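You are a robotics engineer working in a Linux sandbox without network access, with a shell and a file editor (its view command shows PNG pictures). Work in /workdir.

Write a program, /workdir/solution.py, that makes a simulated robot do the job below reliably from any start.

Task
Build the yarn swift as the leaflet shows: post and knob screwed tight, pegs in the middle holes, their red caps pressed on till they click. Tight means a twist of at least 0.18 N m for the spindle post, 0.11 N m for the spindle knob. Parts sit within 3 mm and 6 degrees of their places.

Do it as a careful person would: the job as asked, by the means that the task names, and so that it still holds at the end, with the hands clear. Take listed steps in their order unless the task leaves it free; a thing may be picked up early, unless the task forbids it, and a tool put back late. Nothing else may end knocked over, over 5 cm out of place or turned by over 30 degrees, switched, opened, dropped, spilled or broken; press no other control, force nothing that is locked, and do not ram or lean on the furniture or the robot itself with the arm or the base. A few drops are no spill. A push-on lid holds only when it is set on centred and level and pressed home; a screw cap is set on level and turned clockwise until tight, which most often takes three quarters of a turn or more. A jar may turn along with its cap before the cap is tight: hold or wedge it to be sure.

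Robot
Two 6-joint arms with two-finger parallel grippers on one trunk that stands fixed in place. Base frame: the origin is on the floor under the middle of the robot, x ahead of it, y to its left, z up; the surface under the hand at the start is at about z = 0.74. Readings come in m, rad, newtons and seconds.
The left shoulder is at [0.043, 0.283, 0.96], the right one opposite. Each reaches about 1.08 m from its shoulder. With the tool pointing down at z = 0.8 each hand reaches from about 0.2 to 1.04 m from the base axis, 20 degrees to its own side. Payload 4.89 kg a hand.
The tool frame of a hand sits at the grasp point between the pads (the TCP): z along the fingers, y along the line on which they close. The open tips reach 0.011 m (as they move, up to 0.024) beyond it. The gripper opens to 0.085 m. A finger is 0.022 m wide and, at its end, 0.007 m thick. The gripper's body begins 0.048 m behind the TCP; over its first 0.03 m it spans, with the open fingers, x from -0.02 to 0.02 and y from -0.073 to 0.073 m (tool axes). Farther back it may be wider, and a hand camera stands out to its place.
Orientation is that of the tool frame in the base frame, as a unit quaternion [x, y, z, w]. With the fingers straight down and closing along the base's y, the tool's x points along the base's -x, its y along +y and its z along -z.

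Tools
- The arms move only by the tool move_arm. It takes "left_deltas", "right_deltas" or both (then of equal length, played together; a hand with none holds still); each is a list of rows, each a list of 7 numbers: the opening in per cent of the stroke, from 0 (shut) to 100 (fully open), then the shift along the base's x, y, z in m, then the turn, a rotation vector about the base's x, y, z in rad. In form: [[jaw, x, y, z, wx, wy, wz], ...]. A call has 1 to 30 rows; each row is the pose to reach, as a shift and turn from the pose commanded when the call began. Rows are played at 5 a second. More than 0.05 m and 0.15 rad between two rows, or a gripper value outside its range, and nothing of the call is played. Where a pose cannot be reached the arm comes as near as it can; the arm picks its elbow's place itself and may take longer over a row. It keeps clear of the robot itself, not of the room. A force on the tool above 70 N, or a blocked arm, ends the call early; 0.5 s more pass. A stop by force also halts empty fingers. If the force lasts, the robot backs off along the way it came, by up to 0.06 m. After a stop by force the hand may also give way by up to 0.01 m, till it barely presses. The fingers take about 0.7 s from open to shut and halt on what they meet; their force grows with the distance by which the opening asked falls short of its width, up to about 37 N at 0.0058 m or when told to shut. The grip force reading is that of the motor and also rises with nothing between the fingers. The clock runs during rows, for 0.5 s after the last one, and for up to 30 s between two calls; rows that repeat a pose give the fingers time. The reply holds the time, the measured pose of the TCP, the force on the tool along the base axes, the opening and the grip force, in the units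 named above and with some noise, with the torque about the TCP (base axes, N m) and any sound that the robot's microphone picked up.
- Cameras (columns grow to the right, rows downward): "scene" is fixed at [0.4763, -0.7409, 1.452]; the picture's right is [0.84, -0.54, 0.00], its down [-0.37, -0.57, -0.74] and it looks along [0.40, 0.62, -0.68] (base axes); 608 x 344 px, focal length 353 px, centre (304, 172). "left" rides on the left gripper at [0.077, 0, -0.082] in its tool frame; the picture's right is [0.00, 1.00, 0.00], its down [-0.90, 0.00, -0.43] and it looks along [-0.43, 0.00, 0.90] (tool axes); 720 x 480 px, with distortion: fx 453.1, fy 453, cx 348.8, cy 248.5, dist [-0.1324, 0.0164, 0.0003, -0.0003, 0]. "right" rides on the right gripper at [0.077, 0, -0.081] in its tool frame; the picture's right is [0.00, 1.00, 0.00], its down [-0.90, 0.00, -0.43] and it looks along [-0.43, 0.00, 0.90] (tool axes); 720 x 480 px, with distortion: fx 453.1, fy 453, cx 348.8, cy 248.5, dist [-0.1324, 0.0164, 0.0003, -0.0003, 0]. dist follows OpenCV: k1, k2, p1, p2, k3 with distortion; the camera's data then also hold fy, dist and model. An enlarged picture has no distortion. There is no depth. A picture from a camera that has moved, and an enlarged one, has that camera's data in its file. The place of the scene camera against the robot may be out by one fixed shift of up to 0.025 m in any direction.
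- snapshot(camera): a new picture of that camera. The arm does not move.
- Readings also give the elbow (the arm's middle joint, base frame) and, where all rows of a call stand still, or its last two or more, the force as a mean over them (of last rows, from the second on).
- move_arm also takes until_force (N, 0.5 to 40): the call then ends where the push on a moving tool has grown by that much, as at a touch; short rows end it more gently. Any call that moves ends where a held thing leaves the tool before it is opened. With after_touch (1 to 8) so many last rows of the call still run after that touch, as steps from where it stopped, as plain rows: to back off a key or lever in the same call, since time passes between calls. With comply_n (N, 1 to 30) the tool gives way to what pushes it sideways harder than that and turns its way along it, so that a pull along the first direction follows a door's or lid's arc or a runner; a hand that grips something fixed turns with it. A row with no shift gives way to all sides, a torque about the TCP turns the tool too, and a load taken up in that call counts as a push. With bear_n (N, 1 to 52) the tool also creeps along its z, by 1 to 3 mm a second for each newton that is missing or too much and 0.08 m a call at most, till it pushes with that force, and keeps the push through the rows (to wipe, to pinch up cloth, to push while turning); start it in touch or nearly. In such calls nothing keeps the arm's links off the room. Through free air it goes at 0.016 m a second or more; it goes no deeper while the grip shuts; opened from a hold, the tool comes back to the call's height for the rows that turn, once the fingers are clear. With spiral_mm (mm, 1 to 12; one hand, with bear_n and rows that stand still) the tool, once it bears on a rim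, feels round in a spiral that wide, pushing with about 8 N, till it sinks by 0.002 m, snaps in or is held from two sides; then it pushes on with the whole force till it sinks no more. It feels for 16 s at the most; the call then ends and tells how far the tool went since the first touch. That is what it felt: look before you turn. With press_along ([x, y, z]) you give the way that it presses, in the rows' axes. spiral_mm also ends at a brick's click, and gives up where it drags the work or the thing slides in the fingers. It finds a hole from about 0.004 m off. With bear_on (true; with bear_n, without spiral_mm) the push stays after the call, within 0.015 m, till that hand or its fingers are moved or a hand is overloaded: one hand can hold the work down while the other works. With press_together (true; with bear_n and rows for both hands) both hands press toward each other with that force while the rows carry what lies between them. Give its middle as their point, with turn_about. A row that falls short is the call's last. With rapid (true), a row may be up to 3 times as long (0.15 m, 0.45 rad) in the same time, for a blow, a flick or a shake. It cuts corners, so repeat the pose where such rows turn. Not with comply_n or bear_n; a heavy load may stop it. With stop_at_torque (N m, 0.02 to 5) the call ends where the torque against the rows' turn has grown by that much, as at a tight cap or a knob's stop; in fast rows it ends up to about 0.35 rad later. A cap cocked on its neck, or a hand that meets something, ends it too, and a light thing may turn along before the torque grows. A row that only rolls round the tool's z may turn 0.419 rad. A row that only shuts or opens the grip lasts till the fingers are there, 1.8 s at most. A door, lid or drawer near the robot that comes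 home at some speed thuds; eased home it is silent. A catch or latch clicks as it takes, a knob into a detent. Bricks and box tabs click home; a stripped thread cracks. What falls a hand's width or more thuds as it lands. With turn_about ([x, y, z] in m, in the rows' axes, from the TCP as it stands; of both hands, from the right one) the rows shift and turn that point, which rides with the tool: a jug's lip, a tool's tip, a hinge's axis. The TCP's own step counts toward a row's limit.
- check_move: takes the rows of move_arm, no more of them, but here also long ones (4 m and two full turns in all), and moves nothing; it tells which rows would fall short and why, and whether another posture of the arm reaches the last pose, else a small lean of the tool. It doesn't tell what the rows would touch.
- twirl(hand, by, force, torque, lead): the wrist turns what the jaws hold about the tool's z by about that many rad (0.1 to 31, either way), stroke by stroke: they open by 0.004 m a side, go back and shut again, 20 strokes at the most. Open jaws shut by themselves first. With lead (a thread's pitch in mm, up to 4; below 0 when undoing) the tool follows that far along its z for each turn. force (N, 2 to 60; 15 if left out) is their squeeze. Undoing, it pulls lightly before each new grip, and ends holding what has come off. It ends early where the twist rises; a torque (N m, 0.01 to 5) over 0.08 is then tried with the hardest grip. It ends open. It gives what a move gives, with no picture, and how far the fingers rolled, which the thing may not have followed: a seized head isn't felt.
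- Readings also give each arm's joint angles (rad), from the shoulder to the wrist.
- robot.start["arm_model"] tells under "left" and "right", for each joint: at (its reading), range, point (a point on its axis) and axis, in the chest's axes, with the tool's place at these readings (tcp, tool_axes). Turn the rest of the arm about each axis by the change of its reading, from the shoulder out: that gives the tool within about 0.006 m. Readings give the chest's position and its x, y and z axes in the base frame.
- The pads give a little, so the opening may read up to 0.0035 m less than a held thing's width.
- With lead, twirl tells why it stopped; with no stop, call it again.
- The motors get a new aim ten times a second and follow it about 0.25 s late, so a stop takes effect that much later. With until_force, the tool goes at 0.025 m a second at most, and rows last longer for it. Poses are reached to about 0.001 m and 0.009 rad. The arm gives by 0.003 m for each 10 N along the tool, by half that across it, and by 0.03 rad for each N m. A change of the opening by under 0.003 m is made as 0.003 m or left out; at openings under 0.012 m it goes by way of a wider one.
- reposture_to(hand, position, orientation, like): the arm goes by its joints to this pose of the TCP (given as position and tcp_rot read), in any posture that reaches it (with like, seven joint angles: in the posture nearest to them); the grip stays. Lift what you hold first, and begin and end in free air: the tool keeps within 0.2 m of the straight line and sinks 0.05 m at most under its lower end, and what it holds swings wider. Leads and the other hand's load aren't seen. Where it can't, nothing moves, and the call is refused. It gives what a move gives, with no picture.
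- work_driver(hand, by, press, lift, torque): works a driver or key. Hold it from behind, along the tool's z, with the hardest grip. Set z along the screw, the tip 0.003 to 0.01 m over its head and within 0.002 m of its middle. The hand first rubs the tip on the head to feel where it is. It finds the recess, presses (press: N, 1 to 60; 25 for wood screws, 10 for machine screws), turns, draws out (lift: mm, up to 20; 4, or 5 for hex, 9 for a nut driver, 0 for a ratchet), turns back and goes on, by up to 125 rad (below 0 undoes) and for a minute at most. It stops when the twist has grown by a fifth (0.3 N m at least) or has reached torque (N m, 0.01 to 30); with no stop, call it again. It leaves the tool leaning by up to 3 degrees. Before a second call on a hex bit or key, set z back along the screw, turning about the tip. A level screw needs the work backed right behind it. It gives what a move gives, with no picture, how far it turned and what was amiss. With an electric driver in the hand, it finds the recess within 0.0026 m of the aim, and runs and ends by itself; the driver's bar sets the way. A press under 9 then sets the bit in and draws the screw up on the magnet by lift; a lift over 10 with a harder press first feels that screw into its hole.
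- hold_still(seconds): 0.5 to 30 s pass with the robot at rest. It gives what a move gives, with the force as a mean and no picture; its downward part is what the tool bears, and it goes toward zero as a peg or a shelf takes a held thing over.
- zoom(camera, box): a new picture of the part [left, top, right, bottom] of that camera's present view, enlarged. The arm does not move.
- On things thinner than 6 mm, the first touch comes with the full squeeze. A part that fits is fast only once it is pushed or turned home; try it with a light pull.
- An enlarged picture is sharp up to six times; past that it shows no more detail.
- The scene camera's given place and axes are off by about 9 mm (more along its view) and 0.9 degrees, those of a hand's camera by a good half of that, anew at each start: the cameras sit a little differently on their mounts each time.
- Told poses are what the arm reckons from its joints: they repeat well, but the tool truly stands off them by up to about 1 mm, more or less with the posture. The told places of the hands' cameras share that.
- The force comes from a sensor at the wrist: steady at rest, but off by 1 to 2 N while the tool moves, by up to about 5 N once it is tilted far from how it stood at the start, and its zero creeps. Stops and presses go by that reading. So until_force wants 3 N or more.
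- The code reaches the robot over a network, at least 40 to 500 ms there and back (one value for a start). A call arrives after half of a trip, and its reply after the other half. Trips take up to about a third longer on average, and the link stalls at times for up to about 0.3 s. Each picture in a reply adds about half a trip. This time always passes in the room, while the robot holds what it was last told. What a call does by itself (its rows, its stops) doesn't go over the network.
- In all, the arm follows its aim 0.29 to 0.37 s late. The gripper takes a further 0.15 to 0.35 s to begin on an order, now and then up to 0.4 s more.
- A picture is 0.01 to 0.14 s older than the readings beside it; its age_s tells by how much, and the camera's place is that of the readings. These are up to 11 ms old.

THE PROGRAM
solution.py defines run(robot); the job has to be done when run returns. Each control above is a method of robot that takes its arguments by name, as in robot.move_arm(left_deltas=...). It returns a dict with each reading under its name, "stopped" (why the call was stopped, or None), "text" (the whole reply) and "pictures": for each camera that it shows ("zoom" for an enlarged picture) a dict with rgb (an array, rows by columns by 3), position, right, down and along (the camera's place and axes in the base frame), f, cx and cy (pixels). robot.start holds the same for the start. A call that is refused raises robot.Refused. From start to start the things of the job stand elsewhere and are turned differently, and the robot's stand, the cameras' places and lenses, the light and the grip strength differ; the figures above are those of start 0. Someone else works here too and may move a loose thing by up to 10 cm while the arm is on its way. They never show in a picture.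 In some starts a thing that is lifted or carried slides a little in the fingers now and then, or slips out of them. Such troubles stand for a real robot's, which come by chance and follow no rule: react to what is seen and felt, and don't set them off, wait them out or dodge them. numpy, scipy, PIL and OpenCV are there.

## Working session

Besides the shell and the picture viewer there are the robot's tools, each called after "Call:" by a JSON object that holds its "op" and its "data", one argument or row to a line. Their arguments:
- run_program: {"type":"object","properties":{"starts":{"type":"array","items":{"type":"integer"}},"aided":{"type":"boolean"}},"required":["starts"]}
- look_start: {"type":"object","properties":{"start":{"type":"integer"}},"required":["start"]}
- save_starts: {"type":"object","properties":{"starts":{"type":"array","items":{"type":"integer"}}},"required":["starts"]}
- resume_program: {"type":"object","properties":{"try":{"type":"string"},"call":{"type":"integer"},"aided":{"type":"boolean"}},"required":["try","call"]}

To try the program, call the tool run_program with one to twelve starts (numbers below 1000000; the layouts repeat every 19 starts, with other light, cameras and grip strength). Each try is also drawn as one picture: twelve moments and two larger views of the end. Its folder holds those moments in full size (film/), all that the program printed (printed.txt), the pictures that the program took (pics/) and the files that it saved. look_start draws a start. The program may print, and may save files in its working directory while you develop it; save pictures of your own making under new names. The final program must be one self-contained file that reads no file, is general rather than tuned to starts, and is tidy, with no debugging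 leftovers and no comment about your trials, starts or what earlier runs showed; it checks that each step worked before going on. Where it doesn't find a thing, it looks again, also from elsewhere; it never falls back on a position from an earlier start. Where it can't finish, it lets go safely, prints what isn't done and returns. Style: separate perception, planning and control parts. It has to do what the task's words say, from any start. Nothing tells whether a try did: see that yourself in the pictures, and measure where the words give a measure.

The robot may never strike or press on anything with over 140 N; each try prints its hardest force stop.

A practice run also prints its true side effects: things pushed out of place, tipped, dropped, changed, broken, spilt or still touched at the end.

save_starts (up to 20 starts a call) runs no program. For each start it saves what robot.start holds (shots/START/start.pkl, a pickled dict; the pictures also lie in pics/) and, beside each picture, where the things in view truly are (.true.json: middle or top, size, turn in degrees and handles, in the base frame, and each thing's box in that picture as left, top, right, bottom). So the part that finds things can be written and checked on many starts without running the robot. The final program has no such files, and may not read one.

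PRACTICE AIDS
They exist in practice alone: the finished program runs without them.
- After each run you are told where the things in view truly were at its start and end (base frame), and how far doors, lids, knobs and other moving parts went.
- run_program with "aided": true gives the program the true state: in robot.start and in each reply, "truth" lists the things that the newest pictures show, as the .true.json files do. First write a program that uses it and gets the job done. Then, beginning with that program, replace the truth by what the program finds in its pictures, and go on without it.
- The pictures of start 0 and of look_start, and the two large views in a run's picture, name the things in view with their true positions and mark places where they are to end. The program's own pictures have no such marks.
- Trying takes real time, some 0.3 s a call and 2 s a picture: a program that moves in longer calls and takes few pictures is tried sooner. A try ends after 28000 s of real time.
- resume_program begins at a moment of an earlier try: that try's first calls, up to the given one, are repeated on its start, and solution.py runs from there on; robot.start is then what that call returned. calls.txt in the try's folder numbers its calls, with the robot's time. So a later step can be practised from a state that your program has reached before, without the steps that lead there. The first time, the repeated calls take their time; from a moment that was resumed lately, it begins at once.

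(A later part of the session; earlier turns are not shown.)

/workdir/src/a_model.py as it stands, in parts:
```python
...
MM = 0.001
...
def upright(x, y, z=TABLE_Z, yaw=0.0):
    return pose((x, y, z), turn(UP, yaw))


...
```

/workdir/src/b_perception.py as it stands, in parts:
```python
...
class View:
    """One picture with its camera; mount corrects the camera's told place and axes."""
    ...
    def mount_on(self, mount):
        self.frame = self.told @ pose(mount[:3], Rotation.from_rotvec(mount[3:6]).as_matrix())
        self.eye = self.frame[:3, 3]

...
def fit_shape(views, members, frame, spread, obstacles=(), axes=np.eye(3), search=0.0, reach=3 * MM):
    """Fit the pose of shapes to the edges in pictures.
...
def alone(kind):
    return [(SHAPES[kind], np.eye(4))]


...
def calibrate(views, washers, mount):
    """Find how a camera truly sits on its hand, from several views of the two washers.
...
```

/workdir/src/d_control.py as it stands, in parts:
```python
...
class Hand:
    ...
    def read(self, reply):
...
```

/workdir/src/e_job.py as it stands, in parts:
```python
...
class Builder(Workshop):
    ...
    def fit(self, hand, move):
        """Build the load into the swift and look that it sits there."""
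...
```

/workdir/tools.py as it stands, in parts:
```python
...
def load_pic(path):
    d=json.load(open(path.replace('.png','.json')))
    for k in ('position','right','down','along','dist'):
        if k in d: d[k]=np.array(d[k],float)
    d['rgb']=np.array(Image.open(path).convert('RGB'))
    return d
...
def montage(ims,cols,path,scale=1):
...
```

```bash
cd /workdir && sed -n 331,623p src/c_planning.py
```

```text
def line_between(start, end, step, angle=0.08):
    """Poses on the straight way from one to another, with both ends."""
    change = change_between(start, end)
    count = int(max(np.linalg.norm(change[:3]) / step, np.linalg.norm(change[3:]) / angle)) + 1
    return [changed(start, change * share) for share in np.linspace(0, 1, count + 1)]


def path_cost(arm, room, tools, opening):
    gap = room.gap_along(arm, tools, hand_spheres(round(opening, 3)))
    return 60 * max(0.0, 0.015 - gap) if gap > LEAST_GAP else np.inf


def descent_cost(arm, room, tool, opening, height):
    return path_cost(arm, room, line_between(tool, hover_over(arm, tool, height), 0.02), opening)


def picks(arms, room, part, grasps):
    """The ways to take a part that are in reach and free, as cost, arm and grasp, the easiest first."""
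    options = [(posture_cost(arm, grasp.at(part.frame)) + grasp.cost, arm, grasp) for arm in arms for grasp in grasps]
    for cost, arm, grasp in sorted(options, key=lambda option: option[0]):
        if cost == np.inf:
            return
        cost += descent_cost(arm, room, grasp.at(part.frame), grasp.opening, HOVER)
        if cost < np.inf:
            yield cost, arm, grasp


def best_goal(arm, room, grasp, goals, rise):
    """The cost and pose of the best of the goals for a part in this grasp; goals come with costs of their own."""
    options = [(posture_cost(arm, goal @ grasp.tool) + cost, goal) for goal, cost in goals]
    best = (np.inf, None)
    for cost, goal in sorted(options, key=lambda option: option[0])[:16]:
        if cost >= best[0] - 0.1:
            break
        cost += descent_cost(arm, room, goal @ grasp.tool, grasp.width + RELEASE_PLAY, rise)
        best = min(best, (cost, goal), key=lambda option: option[0])
    return best


@dataclass
class Move:
    """One part goes to a goal: into a seat, or without one to another place on the table."""
    part: Part
    arm: Arm
    grasp: Grasp
    goal: np.ndarray
    cost: float
    seat: Seat = None
    drag: list = None       # the part's poses on its way, where it is not lifted


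def cheapest(moves):
    return min((move for move in moves if move is not None and move.cost < np.inf),
               key=lambda move: move.cost, default=None)


def plan_move(options, room, part, goals, rise, seat=None):
    """The best move that joins one of the ways to take a part with one of the goals, or None."""
    best, since = None, 0
    for cost, arm, grasp in options:
        if best is None or cost < best.cost - 0.2:
            placing, goal = best_goal(arm, room, grasp, goals, rise)
            best = cheapest([best, Move(part, arm, grasp, goal, cost + placing, seat)])
        since += best is not None
        if since > 40:
            break
    return best


# --------------------------------------------------------------------------------------
# Choosing the next move
# --------------------------------------------------------------------------------------

WALLS = [box((0.2, -1.0, 0.5), (1.6, -0.82, 2.0)), box((1.38, -1.0, 0.5), (1.6, 1.0, 2.0))]


def stretch(arm, point):
    """How far a point lies beyond the arm's easy reach with the fingers down."""
    return max(0.0, np.linalg.norm(point[:2] - arm.shoulder[:2]) - 0.86)


def seat_spheres(seats, site):
    return np.vstack([placed_spheres(seat.kind, site @ seat.place) for seat in seats])


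class Planner:
    """Decides from the scene what to move next, with which arm and to where."""

    def __init__(self, scene, arms):
        self.scene, self.arms = scene, arms

    def room(self, without=(), more=()):
        return Room(self.scene.solids(without) + WALLS + list(more), self.scene.table_edge)

    def seat_for(self, part):
        return next(seat for seat in self.scene.seats if seat.kind == part.kind and seat.part is None)

    def built_before(self, seat, rotor):
        """The solids of all that has yet to be built before a seat has its turn, for a pose of the swift's arms."""
        earlier = self.scene.seats[:self.scene.seats.index(seat)]
        return [solid for other in earlier if other.part is None
                for solid in Part(other.kind, (rotor if other.turns else self.scene.base) @ other.place).solids()]

    def choose_site(self):
        """The pose of the swift: in easy reach, clear of what is fixed, with few parts in the way."""
        scene = self.scene
        bars = [seat for seat in scene.seats if seat.kind in BARS]
        movable = [part for part in scene.in_state("loose") if part.kind not in ("washer", "peg")]
        fixed = scene.solids(movable)
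        peg_arm = min(self.arms, key=lambda arm: np.linalg.norm(arm.shoulder - scene.one("rack").frame[:3, 3]))
        best = (np.inf, None)
        for x, y, yaw in itertools.product(np.arange(0.11, 0.2, 0.015) + scene.table_edge, np.arange(-0.12, 0.11, 0.02),
                                           np.radians([30, 45, 60, 120, 135, 150])):
            site = upright(x, y, yaw=yaw)
            foot = seat_spheres(bars[:2], site)
            cost = 12 * sum(stretch(arm, site[:3, 3]) for arm in self.arms)
            cost += 12 * max(stretch(peg_arm, hole) for hole in to_world(site, HOLE_PLACES))
            if cost < best[0] and foot[:, 0].min() > scene.table_edge + 0.01:
                cost += 40 * (0.07 - clearance(seat_spheres(bars, site), fixed, 0.07))
                cost += 0.25 * sum(clearance(foot, part.solids()) < 0.025
                                   for part in movable if part.kind != "lower base")
                best = min(best, (cost, site), key=lambda option: option[0])
        return best[1]

    def to_seat(self, part, seat, options=None, room=None):
        """The best way to put a part into a seat, or None; options are the ways to take it."""
        room = room or self.room([part])
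        options = options or picks(self.arms, room, part, grasps_to_seat(part))
        place = shifted(self.scene.place_of(seat), UP * (4.5 * MM if part.kind == "washer" else 0))
        return plan_move(options, room, part, [(twin, 0.0) for twin in twins(part.kind, place)], seat.entry + 0.02, seat)

    def handy_at(self, part, frame):
        """Tell whether a part could go from this pose into its seat when its turn comes."""
        seat, there = self.seat_for(part), Part(part.kind, frame)
        room = self.room([part], self.built_before(seat, self.scene.rotor))
        if not stands(there):
            return any(picks(self.arms, room, there, grasps_to_table(there)))
        return any(self.to_seat(there, seat, [option], room)
                   for option in itertools.islice(picks(self.arms, room, there, grasps_to_seat(there)), 40))

    def keep_off(self, part):
        """What a part that is put by has to keep away from: the other things and the swift's ground."""
        site = self.scene.base
        ground = [box((-ARM_LENGTH / 2, -BASE_WIDTH / 2, 0), (ARM_LENGTH / 2, BASE_WIDTH / 2, 0.1))
                  .placed(site @ upright(0, 0, 0, yaw)) for yaw in (0, np.pi / 2)]
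        return self.scene.solids([part]) + ground

    def free_spots(self, part, poses_at):
        """Poses to put a part by in, with their costs, the best first; poses_at gives those for an x and y."""
        solids, edge = self.keep_off(part), self.scene.table_edge
        spots = []
        for x, y in itertools.product(np.arange(edge + 0.04, 0.96, 0.03), np.arange(-0.66, 0.7, 0.03)):
            reach = min(stretch(arm, np.array([x, y])) for arm in self.arms)
            for frame in poses_at(x, y) if reach < 0.02 else []:
                spheres = placed_spheres(part.kind, frame)
                margin = spheres[:, 0].min() - edge
                gap = clearance(spheres, solids, 0.06) if margin > 0.015 else 0
                if gap > 0.02:
                    distance = np.linalg.norm((x, y) - part.frame[:2, 3])
                    spots.append((frame, 2 * distance + 30 * reach + 25 * (0.06 - gap) + 8 * max(0, 0.07 - margin)))
        return sorted(spots, key=lambda spot: spot[1])

    def put_by(self, part, options=None):
        """The best way to lift a part to a handier place, or None; one that is upside down is laid on its side."""
        def standing(x, y):
            return [upright(x, y, yaw=yaw) for yaw in (np.arange(6) * np.pi / 6 if part.kind in BARS else [0.0])]

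        def on_its_side(x, y):
            return [lying(part.kind, x, y, yaw) for yaw in np.arange(8) * np.pi / 4]

        room = self.room([part])
        options = options or list(itertools.islice(picks(self.arms, room, part, grasps_to_table(part)), 60))
        if not options:
            return None
        if part.kind == "peg":
            spots = [(hole, 0.0) for hole in rack_seats(self.scene.one("rack").frame) if not self.scene.occupied(hole)]
        else:
            spots = self.free_spots(part, on_its_side if part.frame[2, 2] < -0.5 else standing)
        handy = (spot for spot in spots[:150] if self.handy_at(part, spot[0]))
        while some := list(itertools.islice(handy, 6)):
            goals = [(twin, cost) for frame, cost in some for twin in twins(part.kind, frame)]
            if move := plan_move(options, room, part, goals, HOVER):
                return move
        return None

    def put_back(self, arm, part, grasp):
        """A way to get a held part out of the hand: to where it came from, or to some free place; or None."""
        options, goals = [(0.0, arm, grasp)], [(twin, 0.0) for twin in twins(part.kind, part.origin)]
        return plan_move(options, self.room(), part, goals, HOVER) or self.put_by(part, options)

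    def drag(self, part):
        """The shortest way to pull a bar over the table to a handier place, or None."""
        room, solids = self.room([part]), self.keep_off(part)
        options = list(itertools.islice(picks(self.arms, room, part, grasps_to_drag(part)), 12))
        least = min(0.008, clearance(placed_spheres(part.kind, part.frame), room.solids) - MM)
        shifts = itertools.product((0.04, 0.07, 0.11, 0.16, 0.22), (0, 0.25, -0.25, 0.5, -0.5), np.arange(12) * np.pi / 6)
        for length, yaw, direction in sorted(shifts, key=lambda shift: shift[0] + 0.15 * abs(shift[1])) if options else []:
            goal = shifted(part.frame @ upright(0, 0, 0, yaw), length * heading(direction))
            way, spheres = line_between(part.frame, goal, 0.015, 0.06), placed_spheres(part.kind, goal)
            if (spheres[:, 0].min() < self.scene.table_edge - 0.02 or clearance(spheres, solids) < 0.025
                    or any(clearance(placed_spheres(part.kind, frame), room.solids) < least for frame in way)
                    or not self.handy_at(part, goal)):
                continue
            for cost, arm, grasp in options:
                tools = drag_tools(grasp, way)
                if (path_cost(arm, room, tools, grasp.width)
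                        + descent_cost(arm, room, tools[-1], grasp.width + RELEASE_PLAY, HOVER) < np.inf):
                    return Move(part, arm, grasp, goal, cost, drag=way)
        return None

    def shift(self, part):
        return self.put_by(part) or (self.drag(part) if part.kind in BARS and stands(part) else None)

    def arms_at(self, rotor):
        """The solids of all that turns on the spindle, for a pose of the swift's arms."""
        return [solid for seat in self.scene.built(True) for solid in Part(seat.kind, rotor @ seat.place).solids()]

    def spin(self, angle):
        """A way to turn the swift's arms on their spindle by hand, or None."""
        seats = self.scene.built(True)
        parts = [seat.part for seat in seats]
        rotors = [self.scene.rotor @ upright(0, 0, 0, a) for a in np.linspace(0, angle, int(abs(angle) / 0.06) + 2)]
        around = self.scene.solids(self.scene.in_state("built"))
        if any(clearance(seat_spheres(seats, rotor), around) < 5 * MM for rotor in rotors[1:]):
            return None
        for seat in seats[:2]:
            grasps = upright_grasps(seat.kind, TILTS, (0.075, -0.075, 0.185, -0.185))
            way = [rotor @ seat.place for rotor in rotors]
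            for cost, arm, grasp in picks(self.arms, self.room([seat.part]), seat.part, grasps):
                tools = drag_tools(grasp, way)
                after = self.room(parts, self.arms_at(rotors[-1]))
                if (path_cost(arm, self.room(parts), tools, grasp.width)
                        + descent_cost(arm, after, tools[-1], grasp.width + 0.016, HOVER) < np.inf):
                    return Move(seat.part, arm, grasp, way[-1], cost, seat, way)
        return None

    def covered(self, part, rotor):
        """Tell whether the swift would keep the hands from a part when its turn comes, with its arms at a pose."""
        coming = self.built_before(self.seat_for(part), rotor)
        room = self.room([part] + [seat.part for seat in self.scene.built(True)], coming + self.arms_at(rotor))
        return not any(picks(self.arms, room, part, grasps_to_table(part)))

    def free_up(self, part):
        """A move that makes a part handier: of the part itself, or else of what hems it in."""
        if move := self.shift(part):
            return move
        for angle in (0.4, -0.4, 0.75, -0.75) if self.scene.built(True) else ():
            if not self.covered(part, self.scene.rotor @ upright(0, 0, 0, angle)) and (move := self.spin(angle)):
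                return move
        spheres = placed_spheres(part.kind, part.frame)
        gaps = [(clearance(spheres, other.solids(), 0.1), other) for other in self.scene.in_state("loose")
                if other is not part and other.kind not in ("peg", "washer")]
        for gap, other in sorted(gaps, key=lambda pair: pair[0]):
            if gap < 0.1 and (move := self.shift(other)):
                return move
        raise Trouble(f"there is no way to take the {part.kind}")

    def clear_ground(self, seat):
        """A move that has to come before a seat is filled, or None.

        The foot needs its ground, the arms must not cover what is still needed, and they have to
        stand over the foot so that it bears the push on the caps.
        """
        scene = self.scene
        loose = [part for part in scene.in_state("loose") if part.kind != seat.kind or part.kind not in BARS]
        if seat in scene.seats[:2]:
            foot = seat_spheres([other for other in scene.seats[:2] if other.part is None], scene.base)
            for part in loose:
                if clearance(foot, part.solids()) < 0.02:
                    return self.free_up(part)
        askew = wrap(yaw_of(scene.rotor) - yaw_of(scene.base), np.pi)
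        if seat.kind == "lower arm" or abs(askew) > 0.2:
            for part in loose:
                if part.kind not in BARS and self.covered(part, scene.base) and (move := self.shift(part)):
                    return move
        return self.spin(np.clip(-askew, -0.8, 0.8)) if abs(askew) > 0.2 else None

    def next_move(self):
        """The move that takes the job on."""
        seats = self.scene.open_seats()
        parts = [part for part in self.scene.all_of(seats[0].kind) if part.state == "loose"]
        if not parts:
            raise Trouble(f"a {seats[0].kind} is missing")
        return (self.clear_ground(seats[0]) or cheapest(self.to_seat(part, seat) for part in parts for seat in seats)
                or self.free_up(parts[0]))


def drag_tools(grasp, way):
    """The tool's poses that take a bar along a way over the table; a lean is given up bit by bit."""
    tip = change_between(np.eye(4), grasp.tip)
    return [frame @ changed(np.eye(4), tip * share) @ grasp.tool for frame, share in zip(way, np.linspace(1, 0, len(way)))]
```

```bash
cd /workdir && ls runs/029_start1 | head -30; cat dev/last.py dev/dbg.py dev/st.py; sed -n 1,260p runs/029_start1/log.txt | cut -c1-190
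```

```text
calls.txt
film
film.png
log.txt
pics
printed.txt
solution.py
state_114.z
state_129.z
state_220.z
state_238.z
state_255.z
state_265.z
state_286.z
state_299.z
state_325.z
state_349.z
state_369.z
state_443.z
state_456.z
state_482.z
state_500.z
state_517.z
state_52.z
state_535.z
state_553.z
state_591.z
state_601.z
state_622.z
state_640.z
import sys,glob; sys.path[:0]=['/workdir']
from tools import *
f=sorted(glob.glob(f'/workdir/runs/{sys.argv[1]}/pics/*.png')); a=int(sys.argv[2]); b=int(sys.argv[3]) if len(sys.argv)>3 else 0
f=f[len(f)-a:len(f)-b]; print([x.split('/')[-1] for x in f])
montage(f,min(4,len(f)),'/tmp/a.png',float(sys.argv[4]) if len(sys.argv)>4 else 0.5)
import sys,glob,pickle,os; sys.path[:0]=['/workdir','/workdir/dev']
from tools import load_pic,montage
for _f in sorted(glob.glob('/workdir/src/[a-e]_*.py')): exec(compile(open(_f).read(),_f,'exec'))
np.set_printoptions(suppress=True,precision=2,linewidth=200)
def overlay(v,members,frame,obs=(),col=(0,0,255),im=None):
    im=v.rgb.copy() if im is None else im
    _,px,n=visible_edges(v,members,frame,obs)
    for p in px: cv2.circle(im,(int(round(p[0]*16)),int(round(p[1]*16))),20,col,-1,cv2.LINE_AA,4)
    return im
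# offline: load a saved state with a stub robot
exec(open('/workdir/dev/dbg.py').read())
exec(open('/workdir/exp/note.py').read())
def note(*a): print(*a)
class Stub:
    Refused=Exception
    def __init__(s):
        s.start=pickle.load(open('/workdir/shots/0/start.pkl','rb'))
def state(run,call):
    return load_state(Stub(),base64.b64encode(open(f'/workdir/runs/{run}/state_{call}.z','rb').read()))
34 right [  0.12   9.13  -8.98 -13.14   1.9    5.46] [array([800.07, 262.48, 755.72]), array([860.17, 262.58, 755.75])] 0.524
52 left [ 0.14  2.06  7.92  1.73 -5.38 -0.34] [array([799.12, 258.04, 754.78]), array([859.26, 258.09, 754.73])] 0.814
52  small cap 0.834 [ 0.94 -0.18  0.74] 1.0 0.786
52  small cap 0.812 [ 0.96 -0.09  0.74] 1.0 0.7
52  small cap 0.795 [ 0.86 -0.24  0.74] 1.0 0.648
52  small cap 0.689 [ 0.66 -0.28  0.74] 1.0 0.786
52  small knob 0.84 [0.73 0.25 0.74] 1.0 0.573
52  small spacer 0.906 [0.92 0.02 0.74] 1.0 0.525
52  small post 0.693 [0.83 0.17 0.75] 0.0 0.45
52 site [ 0.73 -0.12] 1.047
52 STATE 104
52 PICK upper base by right 0.0 1.238 [ 0.78 -0.05  0.74] [ 0.31  0.99  1.08  0.    0.   -0.93]
57 inspect upper base [-2.5   4.59  0.  ] 0.814 199
59  down None [-0.17 -0.54  0.04]
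60  closed 39.5 [-0.2 -0.4  1.2]
63 in hand upper base [ 0.16  1.94  0.    0.    1.12 -0.05] 0.975 118
63    SLID [ 0.11  1.94  0.09 -0.19  2.71 -0.01] 0.975 118
67 in hand upper base [ 2.4   0.53 -0.   -0.   -0.05 -1.34] 0.562 130
67    SLID [-0.72 -0.28  4.59  0.    4.13 -0.52] 1.0 122
69  lowered [-0.05  0.06 -0.17] [-0.6  0.3  0.4] [-0.05 -0.05  0.  ]
71 STATE 167
71 PICK lower base seat right 0.0 0.25 [0.65 0.17 0.74] [ 0.62  1.04  0.96  0.    0.   -0.86]
75 inspect lower base [-2.89  3.23  0.  ] 0.904 356
77  down None [ 0.27 -0.06  0.14]
78  closed 40.0 [ 1.  -1.3  2. ]
81 in hand lower base [-0.03  2.    0.   -0.   -1.93 -1.25] 0.801 266
81    SLID [-0.59  2.01  0.71 -0.15 -5.88 -1.09] 0.858 268
84 in hand lower base [-0.39 -0.1   0.    0.    0.42  1.54] 0.821 262
86  lowered [ 1.    0.02 -0.92] [-0.6 -0.7  0.9] [-0.06  0.14 -0.07]
90 inspect lower base [-0.85 -0.41  0.  ] 0.944 360
90 STATE 202
90 PICK upper base seat right 0.66 0.817 [ 0.84 -0.57  0.74] [-0.33  1.09  0.86  0.    0.   -0.33]
94 inspect upper base [ 0.08 -0.16  0.  ] 0.892 176
96  down None [ 0.68  0.34 -0.26]
97  closed 40.0 [ 0.8 -0.9 -0.5]
100 in hand upper base [ 0.87  1.28 -0.   -0.01  1.5  -7.94] 0.993 134
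100    SLID [ 1.07  1.27 -0.29  0.21  8.26 -8.16] 0.993 135
104 in hand upper base [-0.71  0.2  -0.   -0.   -1.06  1.12] 0.896 135
105 swift False [ 3.07 -2.03  0.  ] 0.003 0.939 231
106 seat upper base [ 0.04 -0.1   0.  ] 0.907 182
109  lowered [ 0.95 -0.75 11.12] [-0.3 -0.5 -2.1] [ 0.02 -0.12  0.  ]
110  SPIRAL [ 1.3   3.6  -2.91] [-1.6 -1.4  7.1] [0.24 0.07 0.1 ]
114 inspect upper base [0.67 0.13 0.  ] 0.959 172
114 STATE 261
114 PICK post by left 0.0 0.485 [0.83 0.17 0.75] [-0.22  0.96  1.65  0.77  0.23 -0.23]
117 inspect post [-3.29  0.92  0.  ] 0.823 198
119  down None [0.15 0.06 0.37]
120  closed 27.7 [-3.2 -0.1  2. ]
122 in hand post [ 0.46 -0.24 -0.   -0.01 -3.15  5.78] 0.557 230
122    SLID [-0.5  -0.29  2.83  0.02 10.09  7.15] 0.876 161
125 in hand post [ 0.75  0.46  0.   -0.   -2.36 -0.89] 0.57 165
125    SLID [-0.95  0.42  3.65 -0.1  30.04  4.96] 0.841 164
127  lowered [ 0.16 -0.63  0.26] [0.3 0.7 1. ] [-0.06  0.05  0.02]
129 STATE 301
129 PICK post seat left 0.0 0.022 [0.81 0.15 0.74] [-0.18  0.94  1.12  0.    0.    0.08]
131 inspect post [0.29 1.18 0.  ] 0.829 234
133  down None [ 0.05 -0.75 -0.04]
134  closed 27.2 [ 0.1 -0.2 -0.1]
136 in hand post [ 0.37 -0.84 -0.    0.   -1.39 -0.1 ] 0.837 129
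138 in hand post [ 0.45  0.35  0.   -0.    0.59  0.01] 0.71 131
139 swift False [-4.14 -1.27  0.  ] -0.01 0.7 350
140 seat post [-0.11  0.13  0.  ] 0.923 26
143  lowered [ 0.39 -0.17  8.3 ] [ 0.7  0.4 -0.2] [-0.05  0.07  0.01]
144  SPIRAL [0.3  0.24 4.8 ] [ 2.4 -0.7  7.9] [0.11 0.1  0.04]
145  stroke False 0.448 [-0.9  0.2 -0.3] [-2.2  0.4  6. ] [-0.06  0.04  0.02]
151  stroke False 1.34 [ 0.2  0.1 -1.1] [-1.4  1.6  6.2] [ 0.01 -0.09  0.03]
157  stroke False 2.231 [-0.2  0.2 -2.7] [-2.   2.   6.8] [ 0.03 -0.09  0.03]
163  stroke False 3.122 [-0.3 -0.1 -3.7] [-2.2  2.4  6.8] [-0.17 -0.03  0.03]
169  stroke False 4.014 [ 0.4  0.1 -4.5] [-2.8  1.6  8.4] [-0.17 -0.03  0.03]
175  stroke False 4.906 [-0.2  0.  -5.7] [-1.7  1.6  6.5] [0.01 0.04 0.01]
181  stroke False 5.798 [ 0.1  0.2 -7. ] [-1.6  0.1  6.5] [ 0.05 -0.06  0.03]
187  stroke True 5.966 [ 0.3 -0.6 -5.5] [ 0.5 -0.1  0. ] [ 0.14  0.1  -0.09]
194  tighten -0.961 0.23 [-0.6  0.6  5.2]
195  tighten -0.905 0.16 [ 0.5 -0.3  4.8]
196  tighten -0.861 0.18 [-0.2  0.5  5.1]
197  tighten -0.806 0.13 [-0.5 -0.6  4.8]
198  tighten -0.758 0.12 [ 0.7 -1.3  3.6]
199  tighten -0.703 0.07 [ 0.7 -1.1  4.2]
200  tighten -0.661 0.09 [ 1.  -0.6  4.3]
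201  tighten -0.607 0.14 [-1.4  0.9  4.9]
202  tighten -0.556 0.11 [ 1.  -0.2  4.9]
203  tighten -0.506 0.07 [ 1.3 -0.2  4.5]
204  tighten -0.462 0.23 [0.4 0.3 5.3]
205  tighten -0.407 0.17 [ 0.7 -0.1  4.3]
206  tighten -0.356 0.1 [0.7 0.  4.5]
207  tighten -0.305 0.1 [0.7 0.2 4.6]
208  tighten -0.257 0.1 [1.1 0.1 4.4]
209  tighten -0.208 0.13 [ 1.1 -0.8  4.4]
210  tighten -0.16 0.09 [ 2.7 -0.6  4.3]
211  tighten -0.114 0.24 [-0.1 -0.3  5.8]
212  tighten -0.059 0.15 [ 1.7 -0.4  4. ]
213  tighten -0.011 0.1 [ 1.  -1.8  4.7]
214  tighten 0.04 0.14 [-0.6 -0.2  4.9]
215  tighten 0.09 0.12 [ 0.8 -0.2  5.4]
216  tighten 0.14 0.11 [1.1 0.1 5.3]
217  tighten 0.189 0.1 [ 1.3 -0.2  4.3]
220 inspect post [ 1.12 -1.64  0.  ] 0.876 234
220 STATE 527
220 PICK washer seat left 0.0 0.83 [0.8  0.26 0.75] [-0.04  0.85  1.31  0.    0.   -0.04]
222 inspect washer [-0.16  0.38  0.  ] 0.989 94
224  down None [-0.07  0.08  0.27]
225  closed 28.0 [-0.7 -0.2  0.1]
227 in hand washer [ 0.26 -0.3   0.    0.    0.   -0.  ] 0.882 68
230 in hand washer [-0.62 -0.31  0.   -0.   -0.    0.  ] 0.926 68
231 swift False [ 1.13 -1.91  0.  ] 0.026 0.385 551
232 seat washer [ 1.14 -1.66  0.  ] 0.892 213
235  lowered [ 0.22 -0.46 -0.42] [0.5 0.3 0.4] [-0.01  0.02  0.  ]
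238 inspect washer [ 0.99 -1.71  0.  ] 0.92 75
238 STATE 563
238 PICK spacer seat left 0.6 1.033 [0.92 0.02 0.74] [-0.29  1.24  0.68  0.3   0.01 -0.03]
240 inspect spacer [-5.09 -4.32  0.  ] 0.971 103
242  down None [ 0.41 -0.21 -0.37]
243  closed 35.6 [-1.7  0.4  0.2]
245 in hand spacer [-0.33 -1.08 -0.   -0.   -0.   -1.29] 0.884 69
247 in hand spacer [-0.3   0.52  0.   -0.    0.   -0.86] 0.912 68
248 swift False [ 1.06 -1.27  0.  ] 0.018 0.426 584
249 seat spacer [-1.11  0.83  0.  ] 0.913 103
252  lowered [ 0.6  -0.28 -0.11] [-0.8  0.3 -0.1] [-0.05 -0.18 -0.01]
255 inspect spacer [-1.49  0.51  0.  ] 0.868 91
255 STATE 595
255 PICK cap by right 0.0 0.489 [ 0.66 -0.28  0.74] [ 0.01  0.62  1.82  0.    0.   -0.51]
259 inspect cap [-2.19  0.16  0.  ] 0.925 80
261  down None [ 0.51 -0.02 -0.31]
262  closed 23.2 [ 0.1  0.2 -0.5]
264 in hand cap [-0.26  1.71 -0.    0.    0.    0.  ] 0.978 45
264    SLID [-0.45  1.69  0.27 -0.   -0.    0.  ] 1.0 45
265   STOPPED stopped in row 9 (right hand): the held thing left the tool; the commanded pose is now the measured one
265 TROUBLE the cap left the right hand
265 STATE 621
286 swift False [ 0.55 -0.41  0.  ] -0.006 0.209 1587
286   check spacer [-1.21 -0.21  0.  ] 0.654 298
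286   check lower arm [ 0.02 -0.01  0.  ] 0.643 1012
286   check upper arm [0.39 0.21 0.  ] 0.791 851
286   check washer [ 1.36 -0.75  0.  ] 0.622 286
286   check knob [-0.06 -0.23  0.  ] 0.607 229
286   check peg [-0.17  0.03  0.  ] 0.821 380
286   check peg [-0.16 -0.07  0.  ] 0.829 298
286   check peg [0.24 0.21 0.  ] 0.827 271
286   check peg [0.06 0.2  0.  ] 0.786 295
286   check cap [-0.36  0.09  0.  ] 0.729 140
286   check cap [0.03 0.18 0.  ] 0.7 160
286   check cap [-0.15  0.06  0.  ] 0.629 178
286  small cap 0.718 [ 0.67 -0.34  0.74] 1.0 1.0
286 survey lost []
286 STATE 659
286 PICK cap by right 0.6 1.301 [ 0.96 -0.09  0.74] [ 0.2   1.27  0.6   0.3   0.02 -0.06]
288 inspect cap [-1.78  0.01  0.  ] 0.926 81
290  down None [-0.18 -0.12 -0.2 ]
291  closed 22.7 [ 0.5 -0.4 -0.6]
293 in hand cap [-0.22  2.15 -0.   -0.   -0.   -0.79] 1.0 52
293    SLID [-0.4   2.12  0.29  0.    0.   -0.86] 1.0 52
295 in hand cap [ 0.28 -0.18 -0.    0.    0.   -0.2 ] 0.857 49
297  lowered [ 0.25 -0.2  -0.23] [ 0.5 -0.6  0. ] [0.04 0.03 0.02]
299 STATE 700
299 PICK lower arm seat left 0.856 1.052 [0.94 0.45 0.74] [0.2  1.06 0.94 0.   0.   0.29]
304 inspect lower arm [-1.37  0.12  0.  ] 0.807 290
306  down None [ 0.23 -0.23 -0.33]
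307  closed 31.9 [ 0.3  0.5 -0.2]
310 in hand lower arm [ 0.46 -0.81 -0.   -0.    2.48 -0.45] 0.938 162
315 in hand lower arm [-1.51  0.35  0.    0.    1.67  0.41] 0.963 162
315    SLID [-1.27  0.34 -0.41 -0.    1.27  0.42] 0.95 161
316 swift False [-4.14 -3.83  0.  ] -0.002 0.682 343
317 seat lower arm [ 0.   -0.14  0.  ] 0.667 24
320  lowered [ 0.22  0.33 22.35] [ 0.5  1.1 -0.2] [ 0.02 -0.01  0.01]
321  SPIRAL [0.64 0.28 0.4 ] [-0.2 -0.3  0.5] [ 0.12 -0.03 -0.02]
325 inspect lower arm [ 0.2  -0.69  0.  ] 0.821 274
325 STATE 751
325 PICK upper arm seat right 0.456 0.781 [ 0.82 -0.44  0.74] [-0.18  0.96  1.13  0.    0.   -0.41]
330 inspect upper arm [-1.03  0.12  0.  ] 0.825 263
332  down None [0.71 0.43 0.77]
333  closed 31.9 [ 0.5  0.  -0.2]
336 in hand upper arm [ -2.2    0.6    0.    -0.01  -4.59 -15.19] 0.384 146
336    SLID [  0.01   1.24   4.18  -0.19 -80.77  -2.5 ] 0.993 142
340 in hand upper arm [-0.02  0.08 -0.   -0.   -1.65  2.57] 1.0 142
341 swift False [2.49 2.47 0.  ] 0.002 0.612 227
341 swift True [ 0.06 -0.35  0.  ] -0.004 0.892 316
342 seat upper arm [-0.61  0.99  0.  ] 0.723 83
345  lowered [ 0.37 -0.24  0.57] [0.1 0.3 0.4] [-0.05  0.06  0.01]
349 inspect upper arm [-0.42  1.49  0.  ] 0.957 232
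349 STATE 794
349 PICK washer seat left 0.0 1.054 [0.86 0.26 0.75] [-0.04  0.99  1.05  0.    0.   -0.04]
352 inspect washer [-0.08  0.34  0.  ] 0.989 94
354  down None [ 0.03 -0.73 -0.18]
355  closed 28.0 [0.5 0.  0.4]
357 in hand washer [ 0.7  -0.48  0.    0.    0.   -0.  ] 0.897 68
360 in hand washer [-1.01 -0.25 -0.    0.   -0.   -0.  ] 0.926 68
361 swift False [-3.54 -2.63  0.  ] -0.001 0.581 229
361 swift True [-0.05  0.58  0.  ] 0.0 0.786 384
362 seat washer [-0.99  1.02  0.  ] 0.88 50
365  lowered [ 0.05 -0.41  3.83] [0.2 0.3 0.5] [ 0.01  0.01 -0.03]
366  SPIRAL [-1.35 -1.57  0.64] [ 4.1 -2.5  6.6] [ 0.09 -0.01 -0.02]
369 inspect washer [-1.37  1.06  0.  ] 0.955 88
369 STATE 851
369 PICK knob seat left 0.0 0.311 [0.73 0.25 0.74] [-0.05  0.73  1.57  0.    0.   -0.05]
371 inspect knob [-1.36  0.75  0.  ] 0.957 94
373  down None [-0.18 -0.36 -0.58]
374  closed 29.7 [ 0.5 -0.4  0.5]
376 in hand knob [ 0.51 -0.11 -0.    0.   -0.    0.  ] 1.0 53
379 in hand knob [-0.15 -0.72  0.    0.   -0.    0.  ] 1.0 53
380 swift False [-1.42  0.97  0.  ] 0.028 0.541 307
380 swift True [0.19 0.16 0.  ] 0.019 0.753 449
381 seat knob [-0.02  0.32  0.  ] 0.867 45
384  lowered [-0.22  0.31  6.  ] [ 0.7 -0.1  0.8] [0.02 0.08 0.01]
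385  stroke False 0.462 [ 1.6 -0.5 -0.9] [ 3.5 -0.8  5.3] [ 0.01 -0.16  0.  ]
391  stroke False 1.353 [ 0.3 -0.3 -1.6] [-0.8  1.   7.4] [0.07 0.07 0.  ]
397  stroke False 2.245 [ 0.1 -0.4 -2.2] [-0.7 -1.6  8.3] [0.13 0.15 0.03]
403  stroke False 3.137 [-0.4 -0.3 -3.6] [-0.8  0.3  7.5] [0.09 0.01 0.01]
409  stroke False 4.027 [-0.1 -0.2 -4.4] [-0.7  0.7  7.5] [0.15 0.14 0.02]
415  stroke False 4.919 [ 0.  -0.2 -5.8] [-1.4  0.5  7.9] [0.08 0.03 0.02]
421  stroke False 5.81 [-0.3 -0.2 -6.3] [-2.   1.   8.4] [0.07 0.   0.  ]
427  stroke True 5.979 [ 0.7  0.1 -6.2] [ 0.3 -0.5  0.2] [0.1 0.  0. ]
434  tighten -0.955 0.08 [-0.6 -0.1  5.7]
435  tighten -0.908 0.12 [ 1.3 -1.1  5.3]
436  tighten -0.857 0.13 [0.1 0.1 5.2]
437  tighten -0.809 0.16 [-0.2 -0.7  5.7]
438  tighten -0.76 0.16 [ 0.4 -0.5  5.9]
439  tighten -0.714 0.14 [ 0.8 -1.4  6.2]
440  tighten -0.665 0.23 [-0.2 -0.6  5.9]
443 inspect knob [-0.24 -0.17  0.  ] 0.979 94
443 STATE 1028
443 PICK peg seat right 0.0 0.016 [ 0.91 -0.33  0.76] [-0.05  1.04  0.83  0.    0.   -0.05]
447 inspect peg [-0.65 -0.6   0.  ] 0.979 194
449  down None [ 1.02 -0.    0.1 ]
450  closed 14.8 [-0.4 -2.5 -0.3]
452 in hand peg [-0.72  1.46  0.    0.   -1.04  0.26] 0.697 99
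452    SLID [  -3.83    1.41   12.31    0.35 -190.34    3.4 ] 0.656 122
454 in hand peg [ 0.34  0.4  -0.    0.   -0.17  0.21] 0.845 110
455 swift False [3.33 3.16 0.  ] -0.001 0.648 256
455 swift True [0.33 0.33 0.  ] -0.018 0.173 375
456 seat peg [-2.29  0.34 -0.07] 0.0 60
456 TROUBLE the seat of the peg is not where it was
456 STATE 1058
460  lowered [ 0.45  0.7  -0.29] [ 0.3 -0.2 -0.3] [0.02 0.03 0.02]
482 swift False [ 0.69 -0.04  0.  ] -0.002 0.503 915
482 swift True [-0.22 -0.34  0.  ] -0.008 0.191 2176
482   check knob [-0.19 -0.16  0.  ] 0.633 240
482   check peg [ 0.1  -0.28  0.  ] 0.726 328
482   check peg [-0.34  0.02  0.  ] 0.845 296
482   check peg [-0.2  -0.01  0.  ] 0.828 273
482   check peg [0.63 0.59 0.  ] 0.79 291
482   check cap [-0.33  0.01  0.  ] 0.971 104
482   check cap [2.03 0.19 0.  ] 0.491 161
482   check cap [-0.11 -0.05  0.  ] 0.661 180
482   check cap [-0.28  0.21  0.  ] 0.882 68
482 survey lost []
482 STATE 1112
482 PICK peg seat right 0.0 0.014 [ 0.91 -0.33  0.76] [-0.05  1.04  0.83  0.    0.   -0.05]
484 inspect peg [ 0.37 -0.24  0.  ] 0.985 194
486  down None [ 0.6  -0.07  0.3 ]
487  closed 14.8 [-0.9 -1.9 -0.7]
489 in hand peg [ 0.14  1.39  0.    0.    3.66 -0.14] 0.786 98
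489    SLID [ 0.25  1.38 -0.01  0.01  7.71 -0.36] 0.786 98
492 in hand peg [-0.05  0.36 -0.   -0.   -1.47 -0.1 ] 0.745 106
493 swift False [-0.17  0.43  0.  ] -0.002 0.805 87
493 swift True [-0.49  0.1   0.  ] -0.004 0.893 234
494 seat peg [-0.05  0.22  1.41] 1.0 62
497  lowered [0.42 0.78 0.8 ] [ 0.3  0.3 -0.1] [-0.05  0.04  0.01]
500 inspect peg [0.71 0.88 0.  ] 0.814 194
500 STATE 1163
500 PICK peg seat right 0.0 0.016 [ 0.86 -0.33  0.76] [-0.06  0.9   1.09  0.    0.   -0.06]
```

```bash
cd /workdir && sed -n 261,420p runs/029_start1/log.txt | cut -c1-170 | grep -v "check\|inspect\| down \|closed"; ls runs/029_start1/pics | sed -n 1,32p | tr '\n' ' '
```

```text
507 in hand peg [ 0.17  1.53  0.    0.   -0.07 -0.  ] 0.822 101
507    SLID [  0.63   1.39  -1.11   0.   -52.3    0.49] 0.763 97
509 in hand peg [-0.32 -0.1  -0.    0.    0.34 -0.  ] 0.856 97
510 swift False [-0.28 -0.05  0.  ] 0.001 0.741 255
510 swift True [0.7  0.36 0.  ] 0.003 0.836 377
511 seat peg [ 0.1  -0.03  0.63] 1.0 78
514  lowered [ 0.57 -0.04  0.68] [0.6 0.1 0.3] [-0.02  0.09  0.02]
517 STATE 1196
517 PICK peg seat right 0.0 0.025 [ 0.81 -0.33  0.76] [-0.06  0.79  1.31  0.    0.   -0.06]
524 in hand peg [0.27 1.51 0.   0.   0.24 0.13] 0.79 100
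524    SLID [  0.61   1.43  -1.08   0.02 -52.62   0.99] 0.784 97
527 in hand peg [ 0.33 -0.26 -0.    0.    3.37  0.03] 0.739 92
528 swift False [-2.23  0.63  0.  ] -0.011 0.805 118
528 swift True [ 1.62 -0.07  0.  ] 0.004 0.853 299
529 seat peg [ 0.03 -0.18  0.58] 1.0 61
532  lowered [ 0.17 -0.06  0.72] [ 0.8  0.8 -0.5] [-0.12  0.12  0.03]
535 STATE 1230
535 PICK peg seat right 0.0 0.884 [ 0.76 -0.33  0.76] [-0.07  0.69  1.5   0.    0.    0.72]
543 in hand peg [ 0.14  1.85  0.   -0.   -1.85 -0.06] 0.745 94
543    SLID [  -2.58    1.8    11.1     0.09 -227.4     0.77] 0.687 147
545 in hand peg [ 0.23  0.4   0.   -0.   -4.13 -0.03] 0.745 102
546 swift False [0.87 1.26 0.  ] -0.007 1.0 12
546 swift True [0.11 0.1  0.  ] -0.005 0.974 151
547 seat peg [0.02 0.32 0.34] 1.0 63
550  lowered [0.31 0.18 0.56] [ 0.8  0.7 -0.3] [-0.09  0.13  0.  ]
553 STATE 1263
553 PICK cap seat left 0.0 0.33 [0.84 0.06 0.74] [-0.28  1.13  0.79  0.    0.   -0.01]
563 in hand cap [ 0.21 -0.89  0.   -0.   -0.   -0.  ] 0.975 40
565 in hand cap [ 0.44  0.19 -0.   -0.   -0.    0.  ] 0.775 40
566 swift False [-0.22 -4.05  0.  ] 0.015 0.602 128
566 swift True [-1.92  1.13  0.  ] 0.004 0.62 547
567 seat cap [ 0.23  0.18 -0.23] 0.81 189
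570  lowered [-0.3  -0.13 -6.97] [-0.2 -0.1  2.3] [ 0.01 -0.05  0.  ]
571  press 927.2 0.8
572  press 926.4 4.2
573  press 926.0 7.1
574  press 925.6 9.7
575  press 923.0 7.9
582  press 943.1 1.5
583  press 942.1 4.0
584  press 941.5 6.7
585  press 941.0 8.8
586  press 940.7 11.4
587   HEARD snap
587  press 939.5 13.7
591 STATE 1344
591 PICK cap seat right 0.0 0.331 [ 0.86 -0.24  0.74] [0.06 1.01 1.02 0.   0.   0.06]
600 in hand cap [-0.27  1.89  0.    0.    0.    0.  ] 1.0 45
600    SLID [-0.38  1.88  0.14  0.    0.    0.  ] 1.0 45
601   STOPPED stopped in row 6 (right hand): the held thing left the tool; the commanded pose is now the measured one
601 TROUBLE the cap left the right hand
601 STATE 1374
622 swift False [0.69 0.27 0.  ] 0.025 0.382 862
622 swift True [ 1.28 -0.72  0.  ] 0.008 0.335 3239
622  small cap 0.774 [ 0.65 -0.35  0.74] 1.0 0.914
622  small cap 0.755 [ 0.65 -0.3   0.74] 1.0 0.942
622  small peg 0.859 [ 1.11 -0.22  0.75] 0.0 0.407
622 survey lost []
622 STATE 1413
622 TROUBLE there is no way to take the peg
622 STATE 1413
640 swift False [ 0.01 -0.25  0.  ] 0.001 0.505 887
640 swift True [0.01 0.44 0.  ] -0.0 0.518 3001
640 survey lost []
640 STATE 1462
640 TROUBLE there is no way to take the peg
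640 STATE 1462
658 swift False [0.24 0.26 0.  ] -0.001 0.542 882
658 swift True [-0.08  0.19  0.  ] 0.0 0.537 2992
658  small peg 0.84 [1.06 0.1  0.75] 0.0 0.332
658  small peg 0.85 [1.07 0.03 0.75] 0.0 0.282
658  small peg 0.857 [ 1.08 -0.02  0.75] 0.0 0.308
658 survey lost ['peg']
680 swift False [ 0.06 -0.12  0.  ] 0.001 0.526 1417
680 swift True [0.06 0.14 0.  ] 0.0 0.511 4973
680  small peg 0.82 [ 0.77 -0.21  0.75] 0.0 0.337
680  small peg 0.793 [1.06 0.1  0.75] 0.0 0.305
680  small peg 0.827 [1.07 0.03 0.75] 0.0 0.241
680 survey lost ['peg']
680 STATE 1552
680 TROUBLE there is no way to take the peg
680 GAVE UP the job does not get on
000_left.json 000_left.png 000_right.json 000_right.png 000_scene.json 000_scene.png 004_left.json 004_left.png 006_left.json 006_left.png 009_left.json 009_left.png 011_left.json 011_left.png 015_right.json 015_right.png 017_right.json 017_right.png 020_right.json 020_right.png 023_right.json 023_right.png 026_zoom.json 026_zoom.png 028_zoom.json 028_zoom.png 031_zoom.json 031_zoom.png 033_zoom.json 033_zoom.png 036_zoom.json 036_zoom.png 
```

```bash
cd /workdir && cat tools.py | head -50; python3 - <<'E'
import sys,glob; sys.path[:0]=['/workdir']
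from tools import *
f=sorted(glob.glob('/workdir/runs/029_start1/pics/*zoom*.png'))[:16]
print([x.split('/')[-1] for x in f])
montage(f,4,'/tmp/a.png',0.5)
E
```

```text
import pickle, json, numpy as np, cv2
from PIL import Image
def load_pic(path):
    d=json.load(open(path.replace('.png','.json')))
    for k in ('position','right','down','along','dist'):
        if k in d: d[k]=np.array(d[k],float)
    d['rgb']=np.array(Image.open(path).convert('RGB'))
    return d
def project(p,P):
    P=np.asarray(P,float); d=P-p['position']
    z=d@p['along']; x=d@p['right']/z; y=d@p['down']/z
    if 'dist' in p and p['dist'] is not None:
        k1,k2,p1,p2,k3=p['dist']; r2=x*x+y*y; g=1+k1*r2+k2*r2*r2+k3*r2**3
        x,y=x*g+2*p1*x*y+p2*(r2+2*x*x), y*g+p1*(r2+2*y*y)+2*p2*x*y
    return np.stack([p['cx']+p['f']*x,p['cy']+p.get('fy',p['f'])*y],-1)
def ray(p,uv):
    uv=np.asarray(uv,float)
    x=(uv[...,0]-p['cx'])/p['f']; y=(uv[...,1]-p['cy'])/p.get('fy',p['f'])
    if 'dist' in p and p['dist'] is not None:
        k1,k2,p1,p2,k3=p['dist']; x0,y0=x,y
        for _ in range(20):
            r2=x*x+y*y; g=1+k1*r2+k2*r2*r2+k3*r2**3
            x,y=(x0-2*p1*x*y-p2*(r2+2*x*x))/g,(y0-p1*(r2+2*y*y)-2*p2*x*y)/g
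    return x[...,None]*p['right']+y[...,None]*p['down']+p['along']
def onplane(p,uv,z):
    r=ray(p,uv); t=(z-p['position'][2])/r[...,2]
    return p['position']+t[...,None]*r
def ortho(p,z,x0,x1,y0,y1,res):
    xs=np.arange(x1,x0,-res); ys=np.arange(y1,y0,-res)
    X,Y=np.meshgrid(xs,ys,indexing='ij')
    uv=project(p,np.stack([X,Y,np.full_like(X,z)],-1)).astype(np.float32)
    return cv2.remap(p['rgb'],uv[...,0],uv[...,1],cv2.INTER_LINEAR)
def montage(ims,cols,path,scale=1):
    ims=[np.array(Image.open(i).convert('RGB')) if isinstance(i,str) else i for i in ims]
    ims=[cv2.resize(i,None,fx=scale,fy=scale,interpolation=cv2.INTER_AREA if scale<1 else cv2.INTER_CUBIC) if scale!=1 else i for i in ims]
    h=max(i.shape[0] for i in ims); w=max(i.shape[1] for i in ims)
    rows=(len(ims)+cols-1)//cols
    W=np.zeros((rows*h,cols*w,3),np.uint8)
    for k,i in enumerate(ims):
        if i.ndim==2: i=np.dstack([i]*3)
        W[k//cols*h:k//cols*h+i.shape[0],k%cols*w:k%cols*w+i.shape[1]]=i
    Image.fromarray(W).save(path)
['026_zoom.png', '028_zoom.png', '031_zoom.png', '033_zoom.png', '036_zoom.png', '038_zoom.png', '041_zoom.png', '043_zoom.png', '049_zoom.png', '051_zoom.png', '054_zoom.png', '056_zoom.png', '059_zoom.png', '061_zoom.png', '064_zoom.png', '066_zoom.png']
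```

View /tmp/a.png

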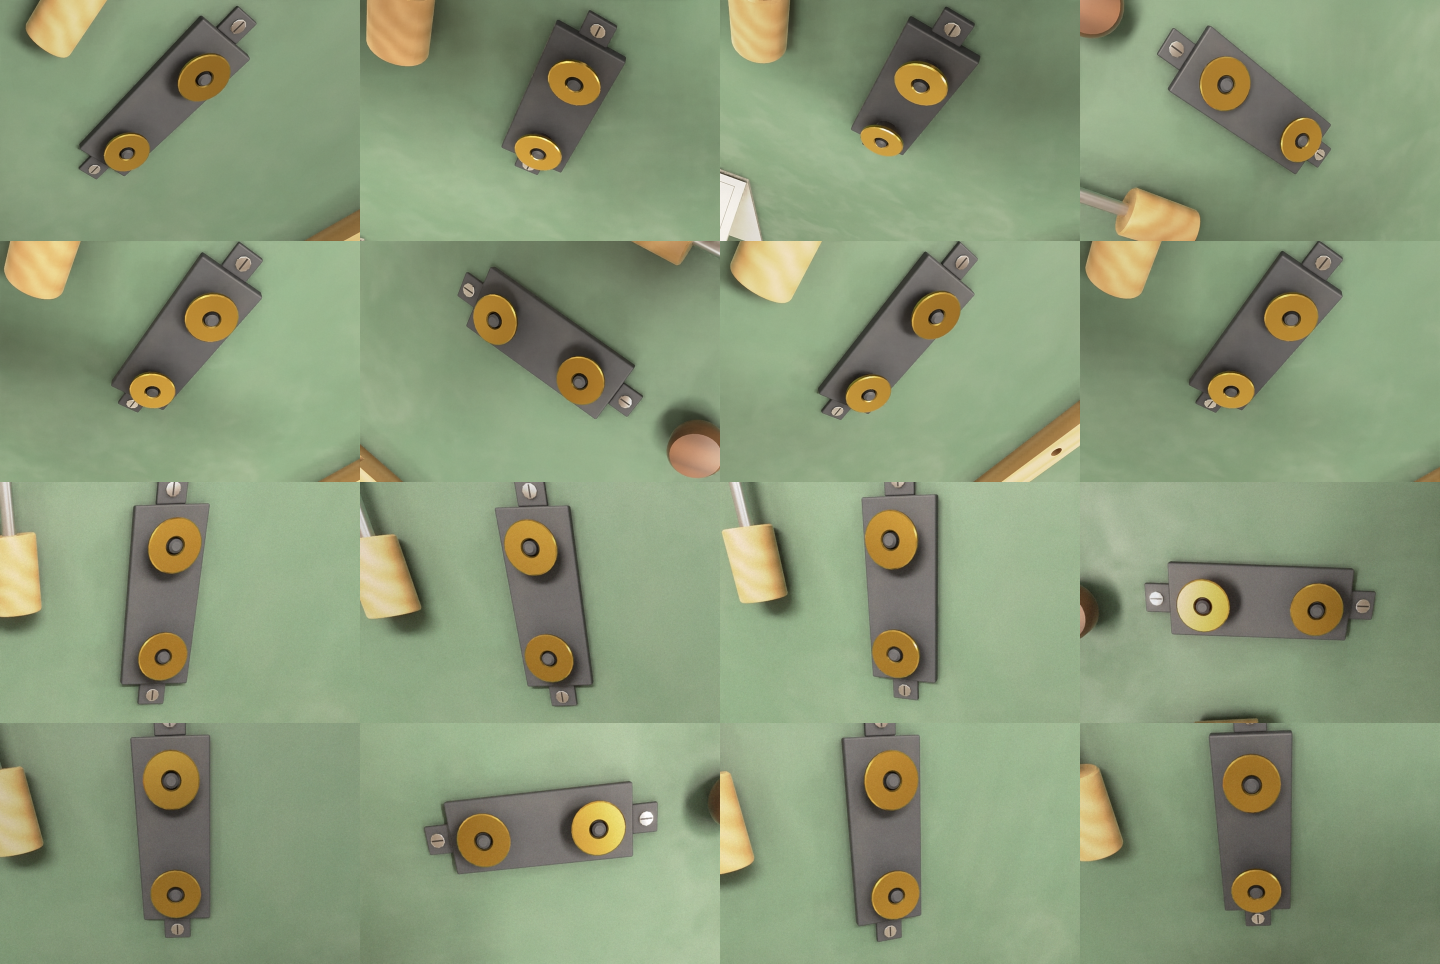

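```bash
cd /workdir && grep -h "^[0-9]* right \[\|^[0-9]* left \[" runs/0[12]*/log.txt | cut -c1-170; cat > dev/t6.py <<'E'
exec(open('/workdir/dev/dbg.py').read())
def note(*a): print(*a)
run=sys.argv[1]
f=sorted(glob.glob(f'/workdir/runs/{run}/pics/*zoom.png'))[:16]
for side,fs in (('right',f[:8]),('left',f[8:])):
    views=[View(load_pic(x)) for x in fs]
    w=[upright(.7995,.26,.755),upright(.8595,.26,.755)]
    m=np.zeros(6)
    for it in range(3):
        m,w,s=calibrate(views,w,m); print(side,m*1000,[x[:3,3]*1000 for x in w],s)
    for v in views:
        v.mount_on(m)
        print([( (fit:=fit_shape([v],alone('washer'),x,(.01,.01,0,0,0,0),search=3*MM,reach=1.5*MM)).frame-x)[:2,3]*1000 for x in w],round(fit.support,2))
E
python3 dev/t6.py 029_start1
```

```text
34 right [ 4.25  0.1  -8.28  2.83 -2.67  5.28] [array([860.82, 259.29, 754.88]), array([800.65, 259.4 , 754.79])] 0.862
52 left [ 3.52  4.55 -2.55  1.7   4.54 -0.22] [array([860.6 , 258.6 , 755.05]), array([800.36, 258.63, 755.2 ])] 0.811
34 right [  0.12   9.13  -8.98 -13.14   1.9    5.46] [array([800.07, 262.48, 755.72]), array([860.17, 262.58, 755.75])] 0.524
52 left [ 0.14  2.06  7.92  1.73 -5.38 -0.34] [array([799.12, 258.04, 754.78]), array([859.26, 258.09, 754.73])] 0.814
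34 right [-3.52 -0.53  3.71 -6.49 10.21  8.06] [array([861.07, 259.54, 754.73]), array([800.99, 259.66, 754.59])] 0.843
52 left [-3.22  0.06  5.52 -8.68 -3.3  -1.76] [array([861.59, 259.83, 755.18]), array([801.28, 259.76, 755.46])] 0.784
right [15.87 20.64 -1.1  -2.19 -0.67  0.99] [array([800.12, 280.06, 758.98]), array([859.77, 280.33, 759.67])] 0.2751396648044693
right [ -0.12   9.09  -9.04 -13.93   1.51   5.99] [array([800.3 , 262.28, 755.8 ]), array([860.49, 262.37, 755.75])] 0.6372093023255814
right [ -2.14   7.17 -10.1  -13.8    0.33   5.42] [array([800.04, 259.17, 754.78]), array([860.16, 259.16, 754.92])] 0.8325581395348837
[array([-0.05,  0.05]), array([-0.04,  0.06])] 0.77
[array([ 0.1 , -0.11]), array([ 0.06, -0.08])] 0.83
[array([0.17, 0.29]), array([0.06, 0.22])] 0.81
[array([-0.08, -0.08]), array([ 0.04, -0.09])] 0.8
[array([-0.16, -0.11]), array([-0.15, -0.07])] 0.76
[array([0.14, 0.01]), array([ 0.07, -0.03])] 0.74
[array([-0.12, -0.18]), array([-0.26, -0.21])] 0.8
[array([0.06, 0.1 ]), array([0.06, 0.15])] 0.81
left [ 0.14  2.06  7.92  1.72 -5.39 -0.36] [array([799.12, 258.04, 754.78]), array([859.26, 258.09, 754.74])] 0.812624584717608
left [ 0.14  2.06  7.92  1.72 -5.39 -0.36] [array([799.12, 258.04, 754.78]), array([859.26, 258.09, 754.74])] 0.8119601328903654
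left [ 0.14  2.06  7.92  1.7  -5.4  -0.36] [array([799.12, 258.04, 754.78]), array([859.26, 258.09, 754.73])] 0.812624584717608
[array([0.06, 0.07]), array([-0.03,  0.09])] 0.72
[array([0.04, 0.01]), array([ 0.01, -0.35])] 0.72
[array([ 0.08, -0.1 ]), array([0.1 , 0.02])] 0.78
[array([-0.  , -0.23]), array([ 0.03, -0.1 ])] 0.78
[array([-0.09,  0.01]), array([-0.11,  0.06])] 0.78
[array([0.1 , 0.02]), array([ 0.11, -0.07])] 0.72
[array([-0.14,  0.04]), array([-0.22, -0.01])] 0.74
[array([-0.1 ,  0.13]), array([-0.06,  0.19])] 0.78
```

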